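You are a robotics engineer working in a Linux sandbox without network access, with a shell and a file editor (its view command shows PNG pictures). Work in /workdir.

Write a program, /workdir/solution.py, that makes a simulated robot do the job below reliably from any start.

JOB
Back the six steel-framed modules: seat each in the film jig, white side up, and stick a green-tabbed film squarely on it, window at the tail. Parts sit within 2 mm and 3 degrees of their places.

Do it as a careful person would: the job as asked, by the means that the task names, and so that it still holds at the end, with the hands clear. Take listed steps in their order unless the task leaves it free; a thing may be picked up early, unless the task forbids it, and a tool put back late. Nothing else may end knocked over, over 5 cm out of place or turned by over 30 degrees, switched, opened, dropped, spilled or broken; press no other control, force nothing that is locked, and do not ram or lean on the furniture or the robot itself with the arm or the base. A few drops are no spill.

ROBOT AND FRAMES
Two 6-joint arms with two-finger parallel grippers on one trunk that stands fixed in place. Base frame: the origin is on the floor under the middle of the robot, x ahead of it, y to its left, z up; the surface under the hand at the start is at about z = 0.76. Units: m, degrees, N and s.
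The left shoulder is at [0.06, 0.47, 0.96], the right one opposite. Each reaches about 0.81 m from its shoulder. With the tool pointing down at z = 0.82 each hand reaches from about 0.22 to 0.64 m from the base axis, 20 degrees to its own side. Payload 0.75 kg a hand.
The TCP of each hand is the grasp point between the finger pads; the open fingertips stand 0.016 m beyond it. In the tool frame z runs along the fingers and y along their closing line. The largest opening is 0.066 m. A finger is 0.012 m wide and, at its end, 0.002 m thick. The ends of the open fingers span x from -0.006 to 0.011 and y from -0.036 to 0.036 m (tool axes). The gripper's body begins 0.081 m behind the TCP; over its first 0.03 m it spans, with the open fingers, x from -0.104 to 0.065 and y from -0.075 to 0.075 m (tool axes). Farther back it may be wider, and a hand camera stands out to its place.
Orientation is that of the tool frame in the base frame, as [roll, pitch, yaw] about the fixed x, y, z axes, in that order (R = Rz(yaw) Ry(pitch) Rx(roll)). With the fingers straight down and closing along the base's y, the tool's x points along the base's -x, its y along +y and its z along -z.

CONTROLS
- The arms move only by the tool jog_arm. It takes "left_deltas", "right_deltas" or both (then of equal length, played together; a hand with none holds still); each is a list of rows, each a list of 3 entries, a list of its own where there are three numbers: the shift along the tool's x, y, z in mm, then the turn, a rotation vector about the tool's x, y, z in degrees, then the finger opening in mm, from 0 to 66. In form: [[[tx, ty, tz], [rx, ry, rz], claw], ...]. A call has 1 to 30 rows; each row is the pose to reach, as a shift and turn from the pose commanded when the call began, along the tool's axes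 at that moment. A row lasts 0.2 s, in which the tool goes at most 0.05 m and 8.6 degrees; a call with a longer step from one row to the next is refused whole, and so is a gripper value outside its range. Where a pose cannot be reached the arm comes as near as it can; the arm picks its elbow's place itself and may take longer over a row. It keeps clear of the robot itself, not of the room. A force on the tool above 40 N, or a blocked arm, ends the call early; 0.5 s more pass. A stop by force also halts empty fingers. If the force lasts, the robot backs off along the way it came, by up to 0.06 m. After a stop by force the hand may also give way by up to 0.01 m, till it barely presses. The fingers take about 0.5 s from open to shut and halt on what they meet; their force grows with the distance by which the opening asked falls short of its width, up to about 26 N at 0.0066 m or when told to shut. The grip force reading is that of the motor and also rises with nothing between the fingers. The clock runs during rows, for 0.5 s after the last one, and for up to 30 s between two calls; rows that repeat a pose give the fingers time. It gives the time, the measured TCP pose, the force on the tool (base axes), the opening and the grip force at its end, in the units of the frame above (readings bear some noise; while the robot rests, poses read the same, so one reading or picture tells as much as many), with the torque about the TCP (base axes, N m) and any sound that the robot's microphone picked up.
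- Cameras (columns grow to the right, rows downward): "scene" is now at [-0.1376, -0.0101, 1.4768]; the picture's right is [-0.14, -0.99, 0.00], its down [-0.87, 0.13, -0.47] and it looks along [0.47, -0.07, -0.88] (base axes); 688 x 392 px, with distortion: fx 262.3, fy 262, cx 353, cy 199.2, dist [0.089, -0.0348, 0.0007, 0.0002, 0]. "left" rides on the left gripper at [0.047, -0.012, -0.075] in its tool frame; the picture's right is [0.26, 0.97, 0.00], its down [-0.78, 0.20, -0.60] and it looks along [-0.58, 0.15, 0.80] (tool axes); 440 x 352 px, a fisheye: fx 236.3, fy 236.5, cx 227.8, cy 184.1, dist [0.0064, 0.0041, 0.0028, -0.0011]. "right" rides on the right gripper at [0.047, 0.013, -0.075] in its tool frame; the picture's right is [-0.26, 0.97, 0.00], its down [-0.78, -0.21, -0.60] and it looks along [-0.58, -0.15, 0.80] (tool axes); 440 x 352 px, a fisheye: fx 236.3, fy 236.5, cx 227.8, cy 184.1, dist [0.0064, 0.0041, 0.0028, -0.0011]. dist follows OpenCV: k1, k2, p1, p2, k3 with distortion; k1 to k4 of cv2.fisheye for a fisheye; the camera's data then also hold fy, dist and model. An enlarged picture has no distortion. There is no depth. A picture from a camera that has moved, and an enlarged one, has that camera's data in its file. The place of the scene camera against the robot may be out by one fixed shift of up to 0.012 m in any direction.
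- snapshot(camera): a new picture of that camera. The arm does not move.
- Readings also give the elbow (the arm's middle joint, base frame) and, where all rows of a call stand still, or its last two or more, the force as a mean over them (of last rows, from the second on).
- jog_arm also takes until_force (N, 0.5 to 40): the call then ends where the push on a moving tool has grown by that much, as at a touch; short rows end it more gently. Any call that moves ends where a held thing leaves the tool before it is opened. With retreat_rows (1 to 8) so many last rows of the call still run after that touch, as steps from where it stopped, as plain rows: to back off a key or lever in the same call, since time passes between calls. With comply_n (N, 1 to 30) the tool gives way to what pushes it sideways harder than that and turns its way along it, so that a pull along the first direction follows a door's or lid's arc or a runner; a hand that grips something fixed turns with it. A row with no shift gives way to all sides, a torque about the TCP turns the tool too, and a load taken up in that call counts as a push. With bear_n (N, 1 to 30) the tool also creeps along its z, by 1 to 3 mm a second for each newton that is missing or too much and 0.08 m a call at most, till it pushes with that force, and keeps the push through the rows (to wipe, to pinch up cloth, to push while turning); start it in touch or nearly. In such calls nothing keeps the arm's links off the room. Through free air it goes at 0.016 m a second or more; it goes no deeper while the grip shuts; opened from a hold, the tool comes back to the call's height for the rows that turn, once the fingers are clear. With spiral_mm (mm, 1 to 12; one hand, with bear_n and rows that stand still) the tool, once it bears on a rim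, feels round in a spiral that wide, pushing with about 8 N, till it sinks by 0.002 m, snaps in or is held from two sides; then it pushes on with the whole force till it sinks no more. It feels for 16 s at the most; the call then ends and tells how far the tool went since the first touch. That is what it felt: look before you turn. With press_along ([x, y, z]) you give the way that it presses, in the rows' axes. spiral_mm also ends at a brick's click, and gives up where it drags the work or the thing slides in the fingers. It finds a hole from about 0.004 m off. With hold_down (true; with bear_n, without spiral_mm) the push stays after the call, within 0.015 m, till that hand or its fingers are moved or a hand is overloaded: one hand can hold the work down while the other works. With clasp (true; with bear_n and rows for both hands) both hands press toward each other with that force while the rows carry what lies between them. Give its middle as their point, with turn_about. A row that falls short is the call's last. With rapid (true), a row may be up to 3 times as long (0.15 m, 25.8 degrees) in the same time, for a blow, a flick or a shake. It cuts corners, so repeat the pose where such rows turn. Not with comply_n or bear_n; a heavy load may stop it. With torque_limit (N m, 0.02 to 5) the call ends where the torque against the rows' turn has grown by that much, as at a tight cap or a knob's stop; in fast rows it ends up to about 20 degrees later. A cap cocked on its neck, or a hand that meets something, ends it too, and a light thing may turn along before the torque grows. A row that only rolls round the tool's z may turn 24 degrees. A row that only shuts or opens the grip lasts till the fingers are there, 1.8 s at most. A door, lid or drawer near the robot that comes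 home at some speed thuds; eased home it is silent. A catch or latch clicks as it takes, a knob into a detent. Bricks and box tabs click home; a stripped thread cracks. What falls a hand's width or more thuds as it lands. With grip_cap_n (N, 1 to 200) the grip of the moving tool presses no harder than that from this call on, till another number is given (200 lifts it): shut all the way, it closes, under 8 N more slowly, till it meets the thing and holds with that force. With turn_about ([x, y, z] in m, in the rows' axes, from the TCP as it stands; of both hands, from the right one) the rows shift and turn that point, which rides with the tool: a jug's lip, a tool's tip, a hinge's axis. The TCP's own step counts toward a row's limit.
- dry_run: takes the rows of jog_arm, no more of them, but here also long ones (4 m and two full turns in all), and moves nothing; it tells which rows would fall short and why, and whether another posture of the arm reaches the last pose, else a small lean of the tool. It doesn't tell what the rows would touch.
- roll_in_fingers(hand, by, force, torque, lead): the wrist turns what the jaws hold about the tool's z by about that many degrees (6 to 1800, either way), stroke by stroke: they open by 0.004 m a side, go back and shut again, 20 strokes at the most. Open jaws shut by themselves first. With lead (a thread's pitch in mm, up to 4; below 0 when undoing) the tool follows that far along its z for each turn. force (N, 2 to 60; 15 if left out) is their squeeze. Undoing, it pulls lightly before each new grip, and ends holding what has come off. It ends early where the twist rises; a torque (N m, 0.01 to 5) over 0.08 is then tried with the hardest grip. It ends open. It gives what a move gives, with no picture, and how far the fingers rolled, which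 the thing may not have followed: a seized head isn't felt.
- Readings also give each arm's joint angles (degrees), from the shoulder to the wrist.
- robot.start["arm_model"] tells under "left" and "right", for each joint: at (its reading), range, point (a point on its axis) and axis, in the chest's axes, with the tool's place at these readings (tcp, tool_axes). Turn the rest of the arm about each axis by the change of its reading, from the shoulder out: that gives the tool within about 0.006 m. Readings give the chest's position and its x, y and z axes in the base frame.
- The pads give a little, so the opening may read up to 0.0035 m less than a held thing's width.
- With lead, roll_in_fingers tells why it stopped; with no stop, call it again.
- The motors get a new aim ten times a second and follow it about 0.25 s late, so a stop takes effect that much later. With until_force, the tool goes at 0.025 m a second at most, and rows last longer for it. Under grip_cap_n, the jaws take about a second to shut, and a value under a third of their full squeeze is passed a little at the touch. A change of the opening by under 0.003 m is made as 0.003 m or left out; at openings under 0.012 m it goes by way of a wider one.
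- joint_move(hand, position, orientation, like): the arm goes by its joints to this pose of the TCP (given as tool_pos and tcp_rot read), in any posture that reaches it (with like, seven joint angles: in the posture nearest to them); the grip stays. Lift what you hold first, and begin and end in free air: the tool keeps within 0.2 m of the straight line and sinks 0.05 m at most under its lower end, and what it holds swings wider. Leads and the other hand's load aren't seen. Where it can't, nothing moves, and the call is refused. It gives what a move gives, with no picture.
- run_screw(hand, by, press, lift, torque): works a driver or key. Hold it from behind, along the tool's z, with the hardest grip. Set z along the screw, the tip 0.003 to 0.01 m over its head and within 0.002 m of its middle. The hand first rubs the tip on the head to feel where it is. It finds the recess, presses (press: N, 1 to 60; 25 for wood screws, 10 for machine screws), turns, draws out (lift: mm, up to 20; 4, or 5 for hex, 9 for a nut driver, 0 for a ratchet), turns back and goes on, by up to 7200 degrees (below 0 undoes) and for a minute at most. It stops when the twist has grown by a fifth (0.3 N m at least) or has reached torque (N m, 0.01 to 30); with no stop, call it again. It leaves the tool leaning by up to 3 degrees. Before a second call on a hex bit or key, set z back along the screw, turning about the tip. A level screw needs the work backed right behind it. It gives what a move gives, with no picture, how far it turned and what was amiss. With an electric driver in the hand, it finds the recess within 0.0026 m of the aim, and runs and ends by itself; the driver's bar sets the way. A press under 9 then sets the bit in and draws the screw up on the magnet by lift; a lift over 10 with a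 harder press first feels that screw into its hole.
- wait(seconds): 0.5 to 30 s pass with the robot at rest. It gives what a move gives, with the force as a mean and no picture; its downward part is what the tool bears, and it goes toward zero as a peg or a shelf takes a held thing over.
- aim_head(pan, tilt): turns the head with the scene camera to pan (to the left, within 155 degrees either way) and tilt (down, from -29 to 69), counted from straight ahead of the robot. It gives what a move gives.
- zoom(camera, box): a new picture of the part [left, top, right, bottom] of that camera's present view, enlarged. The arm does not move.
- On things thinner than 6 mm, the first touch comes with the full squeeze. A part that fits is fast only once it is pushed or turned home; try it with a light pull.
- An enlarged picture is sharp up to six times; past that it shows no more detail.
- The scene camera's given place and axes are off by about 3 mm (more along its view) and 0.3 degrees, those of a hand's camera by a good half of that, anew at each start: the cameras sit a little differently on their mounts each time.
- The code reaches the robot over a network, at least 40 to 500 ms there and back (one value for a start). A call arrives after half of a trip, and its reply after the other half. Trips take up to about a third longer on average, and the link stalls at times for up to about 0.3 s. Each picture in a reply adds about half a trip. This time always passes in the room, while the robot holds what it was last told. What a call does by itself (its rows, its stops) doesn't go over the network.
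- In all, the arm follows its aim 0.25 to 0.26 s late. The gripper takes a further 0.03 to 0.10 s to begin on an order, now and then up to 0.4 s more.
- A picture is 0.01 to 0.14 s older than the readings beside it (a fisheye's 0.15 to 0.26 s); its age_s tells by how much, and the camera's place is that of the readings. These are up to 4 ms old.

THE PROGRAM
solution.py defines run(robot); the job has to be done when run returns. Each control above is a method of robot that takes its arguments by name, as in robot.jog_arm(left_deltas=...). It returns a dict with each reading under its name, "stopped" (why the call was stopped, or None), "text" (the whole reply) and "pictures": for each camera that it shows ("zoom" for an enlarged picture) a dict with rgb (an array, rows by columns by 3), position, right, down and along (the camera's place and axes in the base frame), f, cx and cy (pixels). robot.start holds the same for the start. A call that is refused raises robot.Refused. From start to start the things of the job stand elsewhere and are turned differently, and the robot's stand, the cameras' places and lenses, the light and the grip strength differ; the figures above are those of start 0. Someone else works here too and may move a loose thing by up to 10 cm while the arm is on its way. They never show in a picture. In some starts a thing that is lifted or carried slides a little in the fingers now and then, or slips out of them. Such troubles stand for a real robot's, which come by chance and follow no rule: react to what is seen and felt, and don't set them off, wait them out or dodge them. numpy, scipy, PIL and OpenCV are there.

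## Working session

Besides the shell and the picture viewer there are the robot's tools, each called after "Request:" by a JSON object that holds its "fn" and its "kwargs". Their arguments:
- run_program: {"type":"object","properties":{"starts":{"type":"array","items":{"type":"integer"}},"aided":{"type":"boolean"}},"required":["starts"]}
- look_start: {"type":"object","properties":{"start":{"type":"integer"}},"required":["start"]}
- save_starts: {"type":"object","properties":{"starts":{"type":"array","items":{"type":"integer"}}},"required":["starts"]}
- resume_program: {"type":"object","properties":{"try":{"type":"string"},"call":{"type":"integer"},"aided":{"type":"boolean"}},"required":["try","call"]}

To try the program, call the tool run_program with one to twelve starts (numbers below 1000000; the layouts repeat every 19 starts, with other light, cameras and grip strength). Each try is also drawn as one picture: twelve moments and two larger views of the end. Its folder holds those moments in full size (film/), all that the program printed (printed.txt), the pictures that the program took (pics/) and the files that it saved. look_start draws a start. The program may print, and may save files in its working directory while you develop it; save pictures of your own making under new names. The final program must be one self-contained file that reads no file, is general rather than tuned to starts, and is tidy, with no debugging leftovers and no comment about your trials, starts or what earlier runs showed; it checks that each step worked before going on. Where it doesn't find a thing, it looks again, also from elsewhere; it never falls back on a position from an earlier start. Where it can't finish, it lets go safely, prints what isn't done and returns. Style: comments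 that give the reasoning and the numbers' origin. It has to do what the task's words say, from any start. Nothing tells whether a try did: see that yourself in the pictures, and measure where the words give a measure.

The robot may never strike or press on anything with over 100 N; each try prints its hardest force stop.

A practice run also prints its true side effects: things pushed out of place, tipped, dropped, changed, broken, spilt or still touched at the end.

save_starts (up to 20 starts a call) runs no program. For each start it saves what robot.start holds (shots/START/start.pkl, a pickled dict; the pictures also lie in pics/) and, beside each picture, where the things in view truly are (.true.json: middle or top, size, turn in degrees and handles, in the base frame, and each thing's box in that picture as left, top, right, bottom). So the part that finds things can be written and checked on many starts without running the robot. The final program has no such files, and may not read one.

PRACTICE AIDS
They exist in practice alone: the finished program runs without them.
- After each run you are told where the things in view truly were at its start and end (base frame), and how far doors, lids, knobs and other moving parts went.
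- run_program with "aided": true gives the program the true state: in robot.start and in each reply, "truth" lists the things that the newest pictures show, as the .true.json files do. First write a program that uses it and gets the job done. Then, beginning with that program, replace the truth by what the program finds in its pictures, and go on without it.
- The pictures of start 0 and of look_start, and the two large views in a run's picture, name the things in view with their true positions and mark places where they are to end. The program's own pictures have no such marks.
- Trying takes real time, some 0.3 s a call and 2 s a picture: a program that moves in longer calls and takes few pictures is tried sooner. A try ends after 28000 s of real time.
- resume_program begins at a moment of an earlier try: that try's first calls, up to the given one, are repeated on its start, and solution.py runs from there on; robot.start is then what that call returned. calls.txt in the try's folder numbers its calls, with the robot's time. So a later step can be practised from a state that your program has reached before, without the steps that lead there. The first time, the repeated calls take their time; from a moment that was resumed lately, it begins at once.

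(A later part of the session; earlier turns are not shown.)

Request:
{"fn": "run_program", "kwargs": {"starts": [190,191,192,193,194,195,196,197,198], "aided": false}}

```text
start 190: the program ran to its end; ended at 976 s after 818 calls; force stops 0; side effects: none; picture: runs/047_start190/film.png
truly, at the start (base frame, m): steel-framed module middle [0.344, 0.325, 0.779], turned -1.0 degrees; green-tabbed film middle [0.361, -0.214, 0.783], turned -136.0 degrees; steel-framed module middle [0.347, 0.241, 0.779], turned 0.0 degrees; green-tabbed film middle [0.374, -0.322, 0.784], turned 0.0 degrees; steel-framed module middle [0.351, 0.158, 0.779], turned 5.0 degrees; green-tabbed film middle [0.318, -0.408, 0.784], turned -146.0 degrees; steel-framed module middle [0.45, 0.342, 0.779], turned -177.0 degrees; green-tabbed film middle [0.462, -0.259, 0.784], turned 0.0 degrees; steel-framed module middle [0.453, 0.258, 0.779], turned 179.0 degrees; green-tabbed film middle [0.519, -0.352, 0.784], turned 118.0 degrees; steel-framed module middle [0.457, 0.174, 0.779], turned -178.0 degrees; green-tabbed film middle [0.463, -0.463, 0.777], turned -65.0 degrees; module holder middle [0.4, 0.25, 0.768], turned -88.0 degrees; gel pick-up stick middle [0.582, 0.105, 0.822], turned 90.0 degrees; fresh backing film middle [0.561, 0.185, 0.761], turned 88.0 degrees; picker stand middle [0.582, 0.105, 0.777], turned 90.0 degrees
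truly, at the end (base frame, m): steel-framed module middle [0.368, -0.144, 0.784], turned 0.0 degrees; green-tabbed film middle [0.358, -0.05, 0.795], turned 0.0 degrees; steel-framed module middle [0.474, -0.144, 0.784], turned 0.0 degrees; green-tabbed film middle [0.465, -0.05, 0.795], turned 1.0 degrees; steel-framed module middle [0.474, -0.056, 0.784], turned 1.0 degrees; green-tabbed film middle [0.357, 0.038, 0.795], turned 0.0 degrees; steel-framed module middle [0.368, 0.032, 0.784], turned 0.0 degrees; green-tabbed film middle [0.464, 0.038, 0.795], turned 0.0 degrees; steel-framed module middle [0.368, -0.056, 0.784], turned 0.0 degrees; green-tabbed film middle [0.357, -0.138, 0.795], turned 1.0 degrees; steel-framed module middle [0.474, 0.032, 0.784], turned 0.0 degrees; green-tabbed film middle [0.464, -0.138, 0.795], turned 0.0 degrees; spent liner middle [0.45, 0.541, 0.761], its own corners [[0.526, 0.424, 0.762], [0.542, 0.645, 0.763], [0.374, 0.657, 0.76], [0.358, 0.436, 0.765]], 100% lying open; spent liner middle [0.459, 0.529, 0.761], its own corners [[0.458, 0.389, 0.763], [0.594, 0.565, 0.762], [0.461, 0.667, 0.77], [0.325, 0.492, 0.76]], 100% lying open; spent liner middle [0.475, 0.515, 0.76], its own corners [[0.514, 0.381, 0.76], [0.593, 0.588, 0.761], [0.436, 0.649, 0.761], [0.357, 0.441, 0.76]], 100% lying open; module holder middle [0.4, 0.25, 0.768], turned -88.0 degrees
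truly, parts that move: tweezer leaf turns from 5 (shut) to 0 (open) degrees: 5 at the start, 5 to 5 on the way, 5 at the end
All six modules are seated and backed.

start 191: the program ran to its end; ended at 1208 s after 819 calls; force stops 0; side effects: none; picture: runs/047_start191/film.png
truly, at the start (base frame, m): steel-framed module middle [0.346, 0.277, 0.779], turned -4.0 degrees; green-tabbed film middle [0.362, -0.287, 0.784], turned -106.0 degrees; steel-framed module middle [0.346, 0.193, 0.779], turned -2.0 degrees; green-tabbed film middle [0.374, -0.372, 0.784], turned 0.0 degrees; steel-framed module middle [0.346, 0.11, 0.779], turned 2.0 degrees; green-tabbed film middle [0.315, -0.488, 0.783], turned 10.0 degrees; steel-framed module middle [0.453, 0.289, 0.779], turned -180.0 degrees; green-tabbed film middle [0.462, -0.309, 0.784], turned 0.0 degrees; steel-framed module middle [0.452, 0.205, 0.779], turned 176.0 degrees; green-tabbed film middle [0.462, -0.372, 0.784], turned 0.0 degrees; steel-framed module middle [0.452, 0.121, 0.779], turned 179.0 degrees; green-tabbed film middle [0.462, -0.435, 0.784], turned 0.0 degrees; module holder middle [0.399, 0.199, 0.768], turned -90.0 degrees; gel pick-up stick middle [0.582, 0.055, 0.822], turned 90.0 degrees; picker stand middle [0.582, 0.055, 0.777], turned 90.0 degrees; fresh backing film middle [0.561, 0.135, 0.761], turned 88.0 degrees
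truly, at the end (base frame, m): steel-framed module middle [0.368, -0.018, 0.784], turned 0.0 degrees; green-tabbed film middle [0.358, -0.188, 0.795], turned 0.0 degrees; steel-framed module middle [0.474, -0.194, 0.784], turned 0.0 degrees; green-tabbed film middle [0.358, -0.1, 0.795], turned 0.0 degrees; steel-framed module middle [0.368, -0.106, 0.784], turned 0.0 degrees; green-tabbed film middle [0.358, -0.012, 0.795], turned 0.0 degrees; steel-framed module middle [0.474, -0.018, 0.784], turned 0.0 degrees; green-tabbed film middle [0.464, -0.188, 0.795], turned 0.0 degrees; steel-framed module middle [0.474, -0.106, 0.784], turned 1.0 degrees; green-tabbed film middle [0.464, -0.012, 0.795], turned 0.0 degrees; steel-framed module middle [0.368, -0.194, 0.784], turned 0.0 degrees; green-tabbed film middle [0.464, -0.1, 0.795], turned 0.0 degrees; spent liner middle [0.45, 0.491, 0.761], its own corners [[0.526, 0.374, 0.762], [0.542, 0.595, 0.763], [0.374, 0.607, 0.76], [0.358, 0.386, 0.765]], 100% lying open; spent liner middle [0.459, 0.479, 0.761], its own corners [[0.458, 0.339, 0.763], [0.594, 0.515, 0.762], [0.461, 0.617, 0.77], [0.325, 0.442, 0.76]], 100% lying open; spent liner middle [0.475, 0.465, 0.76], its own corners [[0.514, 0.331, 0.76], [0.593, 0.538, 0.761], [0.436, 0.599, 0.761], [0.357, 0.391, 0.76]], 100% lying open; module holder middle [0.399, 0.199, 0.768], turned -90.0 degrees
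truly, parts that move: tweezer leaf turns from 5 (shut) to 0 (open) degrees: 5 at the start, 5 to 5 on the way, 5 at the end
the module in nest 3 does not seem to be seated; looking again
the module in nest 3 does not seem to be seated; looking again
All six modules are seated and backed.

start 192: the program ran to its end; ended at 1285 s after 1014 calls; force stops 0; side effects: none; picture: runs/047_start192/film.png
truly, at the start (base frame, m): steel-framed module middle [0.513, 0.331, 0.779], turned -5.0 degrees; green-tabbed film middle [0.524, -0.259, 0.784], turned 0.0 degrees; steel-framed module middle [0.51, 0.247, 0.779], turned -4.0 degrees; green-tabbed film middle [0.524, -0.322, 0.784], turned 0.0 degrees; steel-framed module middle [0.509, 0.164, 0.779], turned 1.0 degrees; green-tabbed film middle [0.509, -0.47, 0.769], turned -46.0 degrees; steel-framed module middle [0.619, 0.34, 0.779], turned 179.0 degrees; green-tabbed film middle [0.612, -0.259, 0.784], turned 0.0 degrees; steel-framed module middle [0.617, 0.257, 0.779], turned 175.0 degrees; green-tabbed film middle [0.612, -0.322, 0.784], turned 0.0 degrees; steel-framed module middle [0.615, 0.173, 0.779], turned 178.0 degrees; green-tabbed film middle [0.611, -0.44, 0.779], turned -91.0 degrees; module holder middle [0.564, 0.252, 0.768], turned -92.0 degrees; gel pick-up stick middle [0.732, 0.105, 0.822], turned 90.0 degrees; fresh backing film middle [0.711, 0.185, 0.761], turned 88.0 degrees; fresh backing film middle [0.714, 0.257, 0.761], turned 88.0 degrees
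truly, at the end (base frame, m): steel-framed module middle [0.518, -0.144, 0.784], turned 0.0 degrees; green-tabbed film middle [0.614, 0.038, 0.795], turned 0.0 degrees; steel-framed module middle [0.518, 0.032, 0.784], turned 0.0 degrees; green-tabbed film middle [0.508, 0.039, 0.795], turned 0.0 degrees; steel-framed module middle [0.624, 0.032, 0.784], turned 0.0 degrees; green-tabbed film middle [0.508, -0.051, 0.795], turned 0.0 degrees; steel-framed module middle [0.625, -0.144, 0.784], turned 1.0 degrees; green-tabbed film middle [0.614, -0.049, 0.795], turned 0.0 degrees; steel-framed module middle [0.624, -0.056, 0.784], turned 0.0 degrees; green-tabbed film middle [0.615, -0.138, 0.795], turned 1.0 degrees; steel-framed module middle [0.518, -0.056, 0.784], turned 0.0 degrees; green-tabbed film middle [0.508, -0.138, 0.795], turned 0.0 degrees; spent liner middle [0.6, 0.541, 0.761], its own corners [[0.676, 0.424, 0.762], [0.692, 0.645, 0.763], [0.524, 0.657, 0.76], [0.508, 0.436, 0.765]], 100% lying open; spent liner middle [0.609, 0.529, 0.761], its own corners [[0.608, 0.389, 0.763], [0.744, 0.565, 0.762], [0.611, 0.667, 0.77], [0.475, 0.492, 0.76]], 100% lying open; module holder middle [0.564, 0.252, 0.768], turned -92.0 degrees; spent liner middle [0.625, 0.515, 0.76], its own corners [[0.664, 0.381, 0.76], [0.743, 0.588, 0.761], [0.586, 0.649, 0.761], [0.507, 0.441, 0.76]], 100% lying open
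truly, parts that move: tweezer leaf turns from 5 (shut) to 0 (open) degrees: 5 at the start, 5 to 5 on the way, 5 at the end
the fingers have not closed on the module alone; looking again
a module is held fast; looking again
All six modules are seated and backed.

start 193: the program ran to its end; ended at 964 s after 673 calls; force stops 0; side effects: none; picture: runs/047_start193/film.png
truly, at the start (base frame, m): steel-framed module middle [0.295, 0.414, 0.779], turned -2.0 degrees; green-tabbed film middle [0.274, -0.124, 0.783], turned -169.0 degrees; steel-framed module middle [0.298, 0.331, 0.779], turned 0.0 degrees; green-tabbed film middle [0.287, -0.258, 0.784], turned -12.0 degrees; steel-framed module middle [0.3, 0.248, 0.779], turned 4.0 degrees; green-tabbed film middle [0.277, -0.345, 0.783], turned 175.0 degrees; steel-framed module middle [0.401, 0.43, 0.779], turned -178.0 degrees; green-tabbed film middle [0.412, -0.159, 0.784], turned 0.0 degrees; steel-framed module middle [0.404, 0.347, 0.779], turned 178.0 degrees; green-tabbed film middle [0.412, -0.222, 0.784], turned 0.0 degrees; steel-framed module middle [0.406, 0.262, 0.779], turned -179.0 degrees; green-tabbed film middle [0.4, -0.33, 0.782], turned 5.0 degrees; tweezer leaf middle [0.532, 0.072, 0.767], turned to 5.0 degrees (shut 5.0, open 0.0); plastic tweezers middle [0.532, 0.078, 0.762], turned 90.0 degrees; display module middle [0.642, -0.071, 0.77], turned -89.0 degrees; gel pick-up stick middle [0.532, 0.205, 0.822], turned 90.0 degrees
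truly, at the end (base frame, m): steel-framed module middle [0.318, 0.132, 0.784], turned 0.0 degrees; green-tabbed film middle [0.414, 0.138, 0.795], turned 0.0 degrees; steel-framed module middle [0.318, 0.044, 0.784], turned 0.0 degrees; green-tabbed film middle [0.307, -0.038, 0.795], turned 0.0 degrees; steel-framed module middle [0.318, -0.044, 0.784], turned 0.0 degrees; green-tabbed film middle [0.308, 0.138, 0.795], turned 0.0 degrees; steel-framed module middle [0.424, 0.044, 0.784], turned 0.0 degrees; green-tabbed film middle [0.414, -0.039, 0.795], turned 0.0 degrees; steel-framed module middle [0.424, -0.044, 0.784], turned 0.0 degrees; green-tabbed film middle [0.308, 0.05, 0.795], turned 0.0 degrees; steel-framed module middle [0.424, 0.132, 0.784], turned 0.0 degrees; green-tabbed film middle [0.413, 0.05, 0.795], turned 0.0 degrees; module holder middle [0.351, 0.339, 0.768], turned -88.0 degrees; spent liner middle [0.425, 0.615, 0.76], its own corners [[0.464, 0.481, 0.76], [0.543, 0.688, 0.761], [0.386, 0.749, 0.761], [0.307, 0.541, 0.76]], 100% lying open; spent liner middle [0.409, 0.629, 0.761], its own corners [[0.408, 0.489, 0.763], [0.544, 0.665, 0.762], [0.411, 0.767, 0.77], [0.275, 0.592, 0.76]], 100% lying open; spent liner middle [0.4, 0.641, 0.761], its own corners [[0.476, 0.524, 0.762], [0.492, 0.745, 0.763], [0.324, 0.757, 0.76], [0.308, 0.536, 0.765]], 100% lying open
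truly, parts that move: tweezer leaf turns from 5 (shut) to 0 (open) degrees: 5 at the start, 5 to 5 on the way, 5 at the end
a film is held fast; looking again
All six modules are seated and backed.

start 194: the program ran to its end; ended at 966 s after 869 calls; force stops 0; side effects: none; picture: runs/047_start194/film.png
truly, at the start (base frame, m): steel-framed module middle [0.404, 0.363, 0.779], turned -6.0 degrees; green-tabbed film middle [0.389, -0.163, 0.784], turned 95.0 degrees; steel-framed module middle [0.4, 0.28, 0.779], turned -5.0 degrees; green-tabbed film middle [0.424, -0.272, 0.784], turned 0.0 degrees; steel-framed module middle [0.397, 0.197, 0.779], turned 0.0 degrees; green-tabbed film middle [0.368, -0.392, 0.783], turned -26.0 degrees; steel-framed module middle [0.511, 0.371, 0.779], turned 178.0 degrees; green-tabbed film middle [0.512, -0.209, 0.784], turned 0.0 degrees; steel-framed module middle [0.507, 0.288, 0.779], turned 174.0 degrees; green-tabbed film middle [0.512, -0.272, 0.784], turned 0.0 degrees; steel-framed module middle [0.503, 0.204, 0.779], turned 177.0 degrees; green-tabbed film middle [0.49, -0.378, 0.783], turned 27.0 degrees; module holder middle [0.454, 0.284, 0.768], turned -93.0 degrees; gel pick-up stick middle [0.632, 0.155, 0.822], turned 90.0 degrees; fresh backing film middle [0.611, 0.235, 0.761], turned 88.0 degrees; picker stand middle [0.632, 0.155, 0.777], turned 90.0 degrees
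truly, at the end (base frame, m): steel-framed module middle [0.418, -0.006, 0.784], turned 0.0 degrees; green-tabbed film middle [0.408, 0.088, 0.795], turned 0.0 degrees; steel-framed module middle [0.418, 0.082, 0.784], turned 0.0 degrees; green-tabbed film middle [0.408, 0.0, 0.795], turned 0.0 degrees; steel-framed module middle [0.524, -0.006, 0.784], turned 0.0 degrees; green-tabbed film middle [0.407, -0.088, 0.795], turned -1.0 degrees; steel-framed module middle [0.524, -0.094, 0.784], turned 1.0 degrees; green-tabbed film middle [0.513, 0.088, 0.795], turned 0.0 degrees; steel-framed module middle [0.524, 0.082, 0.784], turned 0.0 degrees; green-tabbed film middle [0.513, 0.0, 0.795], turned 0.0 degrees; steel-framed module middle [0.418, -0.094, 0.784], turned -1.0 degrees; green-tabbed film middle [0.514, -0.088, 0.795], turned 1.0 degrees; module holder middle [0.454, 0.284, 0.768], turned -93.0 degrees; spent liner middle [0.5, 0.591, 0.761], its own corners [[0.576, 0.474, 0.762], [0.592, 0.695, 0.763], [0.424, 0.707, 0.76], [0.408, 0.486, 0.765]], 100% lying open; spent liner middle [0.509, 0.579, 0.761], its own corners [[0.508, 0.439, 0.763], [0.644, 0.615, 0.762], [0.511, 0.717, 0.77], [0.375, 0.542, 0.76]], 100% lying open; spent liner middle [0.525, 0.565, 0.76], its own corners [[0.564, 0.431, 0.76], [0.643, 0.638, 0.761], [0.486, 0.699, 0.761], [0.407, 0.491, 0.76]], 100% lying open
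truly, parts that move: tweezer leaf turns from 5 (shut) to 0 (open) degrees: 5 at the start, 5 to 5 on the way, 5 at the end
All six modules are seated and backed.

start 195: the program ran to its end; ended at 1113 s after 855 calls; force stops 0; side effects: none; picture: runs/047_start195/film.png
truly, at the start (base frame, m): steel-framed module middle [0.392, 0.32, 0.779], turned 0.0 degrees; green-tabbed film middle [0.424, -0.259, 0.784], turned 0.0 degrees; steel-framed module middle [0.398, 0.236, 0.779], turned 2.0 degrees; green-tabbed film middle [0.424, -0.322, 0.784], turned 0.0 degrees; steel-framed module middle [0.404, 0.153, 0.779], turned 6.0 degrees; green-tabbed film middle [0.424, -0.385, 0.784], turned 0.0 degrees; steel-framed module middle [0.498, 0.339, 0.779], turned -176.0 degrees; green-tabbed film middle [0.572, -0.197, 0.783], turned 132.0 degrees; steel-framed module middle [0.503, 0.256, 0.779], turned -180.0 degrees; green-tabbed film middle [0.512, -0.322, 0.784], turned 0.0 degrees; steel-framed module middle [0.508, 0.172, 0.779], turned -177.0 degrees; green-tabbed film middle [0.512, -0.385, 0.784], turned 0.0 degrees; module holder middle [0.451, 0.246, 0.768], turned -86.0 degrees; gel pick-up stick middle [0.632, 0.105, 0.822], turned 90.0 degrees; fresh backing film middle [0.611, 0.185, 0.761], turned 88.0 degrees; picker stand middle [0.632, 0.105, 0.777], turned 90.0 degrees
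truly, at the end (base frame, m): steel-framed module middle [0.418, 0.032, 0.784], turned 0.0 degrees; green-tabbed film middle [0.407, -0.05, 0.795], turned 0.0 degrees; steel-framed module middle [0.524, -0.144, 0.784], turned 0.0 degrees; green-tabbed film middle [0.513, 0.037, 0.795], turned 0.0 degrees; steel-framed module middle [0.418, -0.056, 0.784], turned 0.0 degrees; green-tabbed film middle [0.407, 0.039, 0.795], turned 0.0 degrees; steel-framed module middle [0.524, 0.032, 0.784], turned 0.0 degrees; green-tabbed film middle [0.408, -0.138, 0.795], turned 0.0 degrees; steel-framed module middle [0.418, -0.144, 0.784], turned 0.0 degrees; green-tabbed film middle [0.514, -0.138, 0.795], turned 0.0 degrees; steel-framed module middle [0.525, -0.056, 0.784], turned 1.0 degrees; green-tabbed film middle [0.514, -0.051, 0.795], turned 1.0 degrees; spent liner middle [0.5, 0.541, 0.761], its own corners [[0.576, 0.424, 0.762], [0.592, 0.645, 0.763], [0.424, 0.657, 0.76], [0.408, 0.436, 0.765]], 100% lying open; spent liner middle [0.509, 0.529, 0.761], its own corners [[0.508, 0.389, 0.763], [0.644, 0.565, 0.762], [0.511, 0.667, 0.77], [0.375, 0.492, 0.76]], 100% lying open; spent liner middle [0.525, 0.515, 0.76], its own corners [[0.564, 0.381, 0.76], [0.643, 0.588, 0.761], [0.486, 0.649, 0.761], [0.407, 0.441, 0.76]], 100% lying open; module holder middle [0.451, 0.246, 0.768], turned -86.0 degrees
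truly, parts that move: tweezer leaf turns from 5 (shut) to 0 (open) degrees: 5 at the start, 5 to 5 on the way, 5 at the end
the module in nest 2 does not seem to be seated; looking again
All six modules are seated and backed.

start 196: the program ran to its end; ended at 1011 s after 780 calls; force stops 0; side effects: none; picture: runs/047_start196/film.png
truly, at the start (base frame, m): steel-framed module middle [0.411, 0.323, 0.779], turned -5.0 degrees; green-tabbed film middle [0.424, -0.259, 0.784], turned 0.0 degrees; steel-framed module middle [0.408, 0.24, 0.779], turned -4.0 degrees; green-tabbed film middle [0.424, -0.322, 0.784], turned 0.0 degrees; steel-framed module middle [0.407, 0.156, 0.779], turned 1.0 degrees; green-tabbed film middle [0.386, -0.45, 0.783], turned 88.0 degrees; steel-framed module middle [0.517, 0.333, 0.779], turned 179.0 degrees; green-tabbed film middle [0.512, -0.259, 0.784], turned 0.0 degrees; steel-framed module middle [0.515, 0.25, 0.779], turned 175.0 degrees; green-tabbed film middle [0.512, -0.322, 0.784], turned 0.0 degrees; steel-framed module middle [0.513, 0.165, 0.779], turned 178.0 degrees; green-tabbed film middle [0.575, -0.442, 0.783], turned -37.0 degrees; module holder middle [0.462, 0.245, 0.768], turned -92.0 degrees; gel pick-up stick middle [0.632, 0.105, 0.822], turned 90.0 degrees; tweezer leaf middle [0.632, -0.028, 0.767], turned to 5.0 degrees (shut 5.0, open 0.0); plastic tweezers middle [0.632, -0.022, 0.762], turned 90.0 degrees
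truly, at the end (base frame, m): steel-framed module middle [0.418, -0.056, 0.784], turned 0.0 degrees; green-tabbed film middle [0.409, -0.05, 0.795], turned 0.0 degrees; steel-framed module middle [0.524, -0.144, 0.784], turned 0.0 degrees; green-tabbed film middle [0.408, -0.138, 0.795], turned 0.0 degrees; steel-framed module middle [0.524, 0.032, 0.784], turned 0.0 degrees; green-tabbed film middle [0.407, 0.038, 0.795], turned 0.0 degrees; steel-framed module middle [0.418, 0.032, 0.784], turned 0.0 degrees; green-tabbed film middle [0.514, -0.137, 0.795], turned 0.0 degrees; steel-framed module middle [0.418, -0.144, 0.784], turned 0.0 degrees; green-tabbed film middle [0.513, 0.039, 0.795], turned 0.0 degrees; steel-framed module middle [0.524, -0.056, 0.784], turned 0.0 degrees; green-tabbed film middle [0.514, -0.05, 0.795], turned 0.0 degrees; spent liner middle [0.5, 0.541, 0.761], its own corners [[0.576, 0.424, 0.762], [0.592, 0.645, 0.763], [0.424, 0.657, 0.76], [0.408, 0.436, 0.765]], 100% lying open; spent liner middle [0.509, 0.529, 0.761], its own corners [[0.508, 0.389, 0.763], [0.644, 0.565, 0.762], [0.511, 0.667, 0.77], [0.375, 0.492, 0.76]], 100% lying open; spent liner middle [0.525, 0.515, 0.76], its own corners [[0.564, 0.381, 0.76], [0.643, 0.588, 0.761], [0.486, 0.649, 0.761], [0.407, 0.441, 0.76]], 100% lying open; module holder middle [0.462, 0.245, 0.768], turned -92.0 degrees
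truly, parts that move: tweezer leaf turns from 5 (shut) to 0 (open) degrees: 5 at the start, 5 to 5 on the way, 5 at the end
All six modules are seated and backed.

start 197: the program ran to its end; ended at 1148 s after 949 calls; force stops 1, the hardest at 40 N; side effects: none; picture: runs/047_start197/film.png
truly, at the start (base frame, m): steel-framed module middle [0.447, 0.462, 0.779], turned -5.0 degrees; green-tabbed film middle [0.431, -0.052, 0.783], turned 9.0 degrees; steel-framed module middle [0.445, 0.379, 0.779], turned -4.0 degrees; green-tabbed film middle [0.474, -0.172, 0.784], turned 0.0 degrees; steel-framed module middle [0.443, 0.295, 0.779], turned 1.0 degrees; green-tabbed film middle [0.469, -0.264, 0.784], turned 92.0 degrees; steel-framed module middle [0.554, 0.471, 0.779], turned 179.0 degrees; green-tabbed film middle [0.62, -0.053, 0.783], turned 48.0 degrees; steel-framed module middle [0.552, 0.388, 0.779], turned 175.0 degrees; green-tabbed film middle [0.562, -0.172, 0.784], turned 0.0 degrees; steel-framed module middle [0.549, 0.304, 0.779], turned 178.0 degrees; green-tabbed film middle [0.562, -0.235, 0.784], turned 0.0 degrees; module holder middle [0.498, 0.383, 0.768], turned -92.0 degrees; gel pick-up stick middle [0.682, 0.255, 0.822], turned 90.0 degrees; fresh backing film middle [0.661, 0.335, 0.761], turned 88.0 degrees; fresh backing film middle [0.664, 0.407, 0.761], turned 88.0 degrees
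truly, at the end (base frame, m): steel-framed module middle [0.574, 0.006, 0.784], turned 0.0 degrees; green-tabbed film middle [0.458, 0.188, 0.795], turned 0.0 degrees; steel-framed module middle [0.469, 0.006, 0.784], turned 1.0 degrees; green-tabbed film middle [0.564, 0.1, 0.795], turned 0.0 degrees; steel-framed module middle [0.468, 0.182, 0.784], turned 0.0 degrees; green-tabbed film middle [0.563, 0.188, 0.795], turned 0.0 degrees; steel-framed module middle [0.573, 0.094, 0.784], turned 0.0 degrees; green-tabbed film middle [0.564, 0.013, 0.795], turned 0.0 degrees; steel-framed module middle [0.574, 0.182, 0.784], turned 0.0 degrees; green-tabbed film middle [0.457, 0.1, 0.795], turned 0.0 degrees; steel-framed module middle [0.468, 0.094, 0.784], turned 0.0 degrees; green-tabbed film middle [0.459, 0.012, 0.795], turned 0.0 degrees; module holder middle [0.498, 0.383, 0.768], turned -92.0 degrees; spent liner middle [0.559, 0.679, 0.761], its own corners [[0.558, 0.54, 0.763], [0.694, 0.715, 0.762], [0.56, 0.817, 0.77], [0.425, 0.642, 0.76]], 100% lying open; spent liner middle [0.55, 0.691, 0.761], its own corners [[0.626, 0.574, 0.762], [0.642, 0.795, 0.763], [0.474, 0.808, 0.76], [0.458, 0.586, 0.765]], 100% lying open; spent liner middle [0.575, 0.665, 0.76], its own corners [[0.613, 0.532, 0.76], [0.693, 0.739, 0.761], [0.536, 0.799, 0.761], [0.457, 0.592, 0.76]], 100% lying open
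truly, parts that move: tweezer leaf turns from 5 (shut) to 0 (open) degrees: 5 at the start, 5 to 5 on the way, 5 at the end
the film is not in the fingers as it should be; looking again
stopped in row 5 (right hand): the force on the tool passed its limit at 40 N (the readings are from after the stop); the commanded pose is now the measured one; looking again
stopped in row 14 (right hand): the held thing left the tool; the commanded pose is now the measured one; looking again
the module in nest 4 does not seem to be seated; looking again
All six modules are seated and backed.

start 198: the program ran to its end; ended at 807 s after 593 calls; force stops 0; side effects: none; picture: runs/047_start198/film.png
truly, at the start (base frame, m): steel-framed module middle [0.36, 0.415, 0.779], turned -5.0 degrees; green-tabbed film middle [0.358, -0.13, 0.784], turned -76.0 degrees; steel-framed module middle [0.358, 0.331, 0.779], turned -3.0 degrees; green-tabbed film middle [0.374, -0.222, 0.784], turned 0.0 degrees; steel-framed module middle [0.357, 0.248, 0.779], turned 1.0 degrees; green-tabbed film middle [0.363, -0.34, 0.783], turned 116.0 degrees; steel-framed module middle [0.467, 0.425, 0.779], turned 179.0 degrees; green-tabbed film middle [0.48, -0.116, 0.784], turned 15.0 degrees; steel-framed module middle [0.465, 0.342, 0.779], turned 176.0 degrees; green-tabbed film middle [0.492, -0.236, 0.784], turned 0.0 degrees; steel-framed module middle [0.463, 0.258, 0.779], turned 178.0 degrees; green-tabbed film middle [0.511, -0.326, 0.783], turned -163.0 degrees; module holder middle [0.412, 0.337, 0.768], turned -91.0 degrees; gel pick-up stick middle [0.582, 0.205, 0.822], turned 90.0 degrees; tweezer leaf middle [0.582, 0.072, 0.767], turned to 5.0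 degrees (shut 5.0, open 0.0); fresh backing film middle [0.561, 0.285, 0.761], turned 88.0 degrees
truly, at the end (base frame, m): steel-framed module middle [0.368, 0.132, 0.784], turned 0.0 degrees; green-tabbed film middle [0.465, -0.038, 0.795], turned 0.0 degrees; steel-framed module middle [0.368, 0.044, 0.784], turned 0.0 degrees; green-tabbed film middle [0.358, -0.037, 0.795], turned 0.0 degrees; steel-framed module middle [0.474, -0.044, 0.784], turned 1.0 degrees; green-tabbed film middle [0.358, 0.05, 0.795], turned 0.0 degrees; steel-framed module middle [0.368, -0.044, 0.784], turned 0.0 degrees; green-tabbed film middle [0.465, 0.137, 0.795], turned 0.0 degrees; steel-framed module middle [0.474, 0.044, 0.784], turned 0.0 degrees; green-tabbed film middle [0.465, 0.049, 0.795], turned 0.0 degrees; steel-framed module middle [0.474, 0.132, 0.784], turned 0.0 degrees; green-tabbed film middle [0.357, 0.138, 0.795], turned 0.0 degrees; module holder middle [0.412, 0.337, 0.768], turned -91.0 degrees; spent liner middle [0.459, 0.629, 0.761], its own corners [[0.458, 0.489, 0.763], [0.594, 0.665, 0.762], [0.461, 0.767, 0.77], [0.325, 0.592, 0.76]], 100% lying open; spent liner middle [0.475, 0.615, 0.76], its own corners [[0.514, 0.481, 0.76], [0.593, 0.688, 0.761], [0.436, 0.749, 0.761], [0.357, 0.541, 0.76]], 100% lying open; spent liner middle [0.45, 0.641, 0.761], its own corners [[0.526, 0.524, 0.762], [0.542, 0.745, 0.763], [0.374, 0.757, 0.76], [0.358, 0.536, 0.765]], 100% lying open
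truly, parts that move: tweezer leaf turns from 5 (shut) to 0 (open) degrees: 5 at the start, 5 to 5 on the way, 5 at the end
All six modules are seated and backed.
```

```bash
cd /workdir && md5sum solution.py && wc solution.py && ls
```

```text
63aeb3131acde168c6eed3f1807feee9  solution.py
  2030  12975 102094 solution.py
__pycache__
build.sh
dev
old
pics
runs
shots
solution.py
src
start0
v
```

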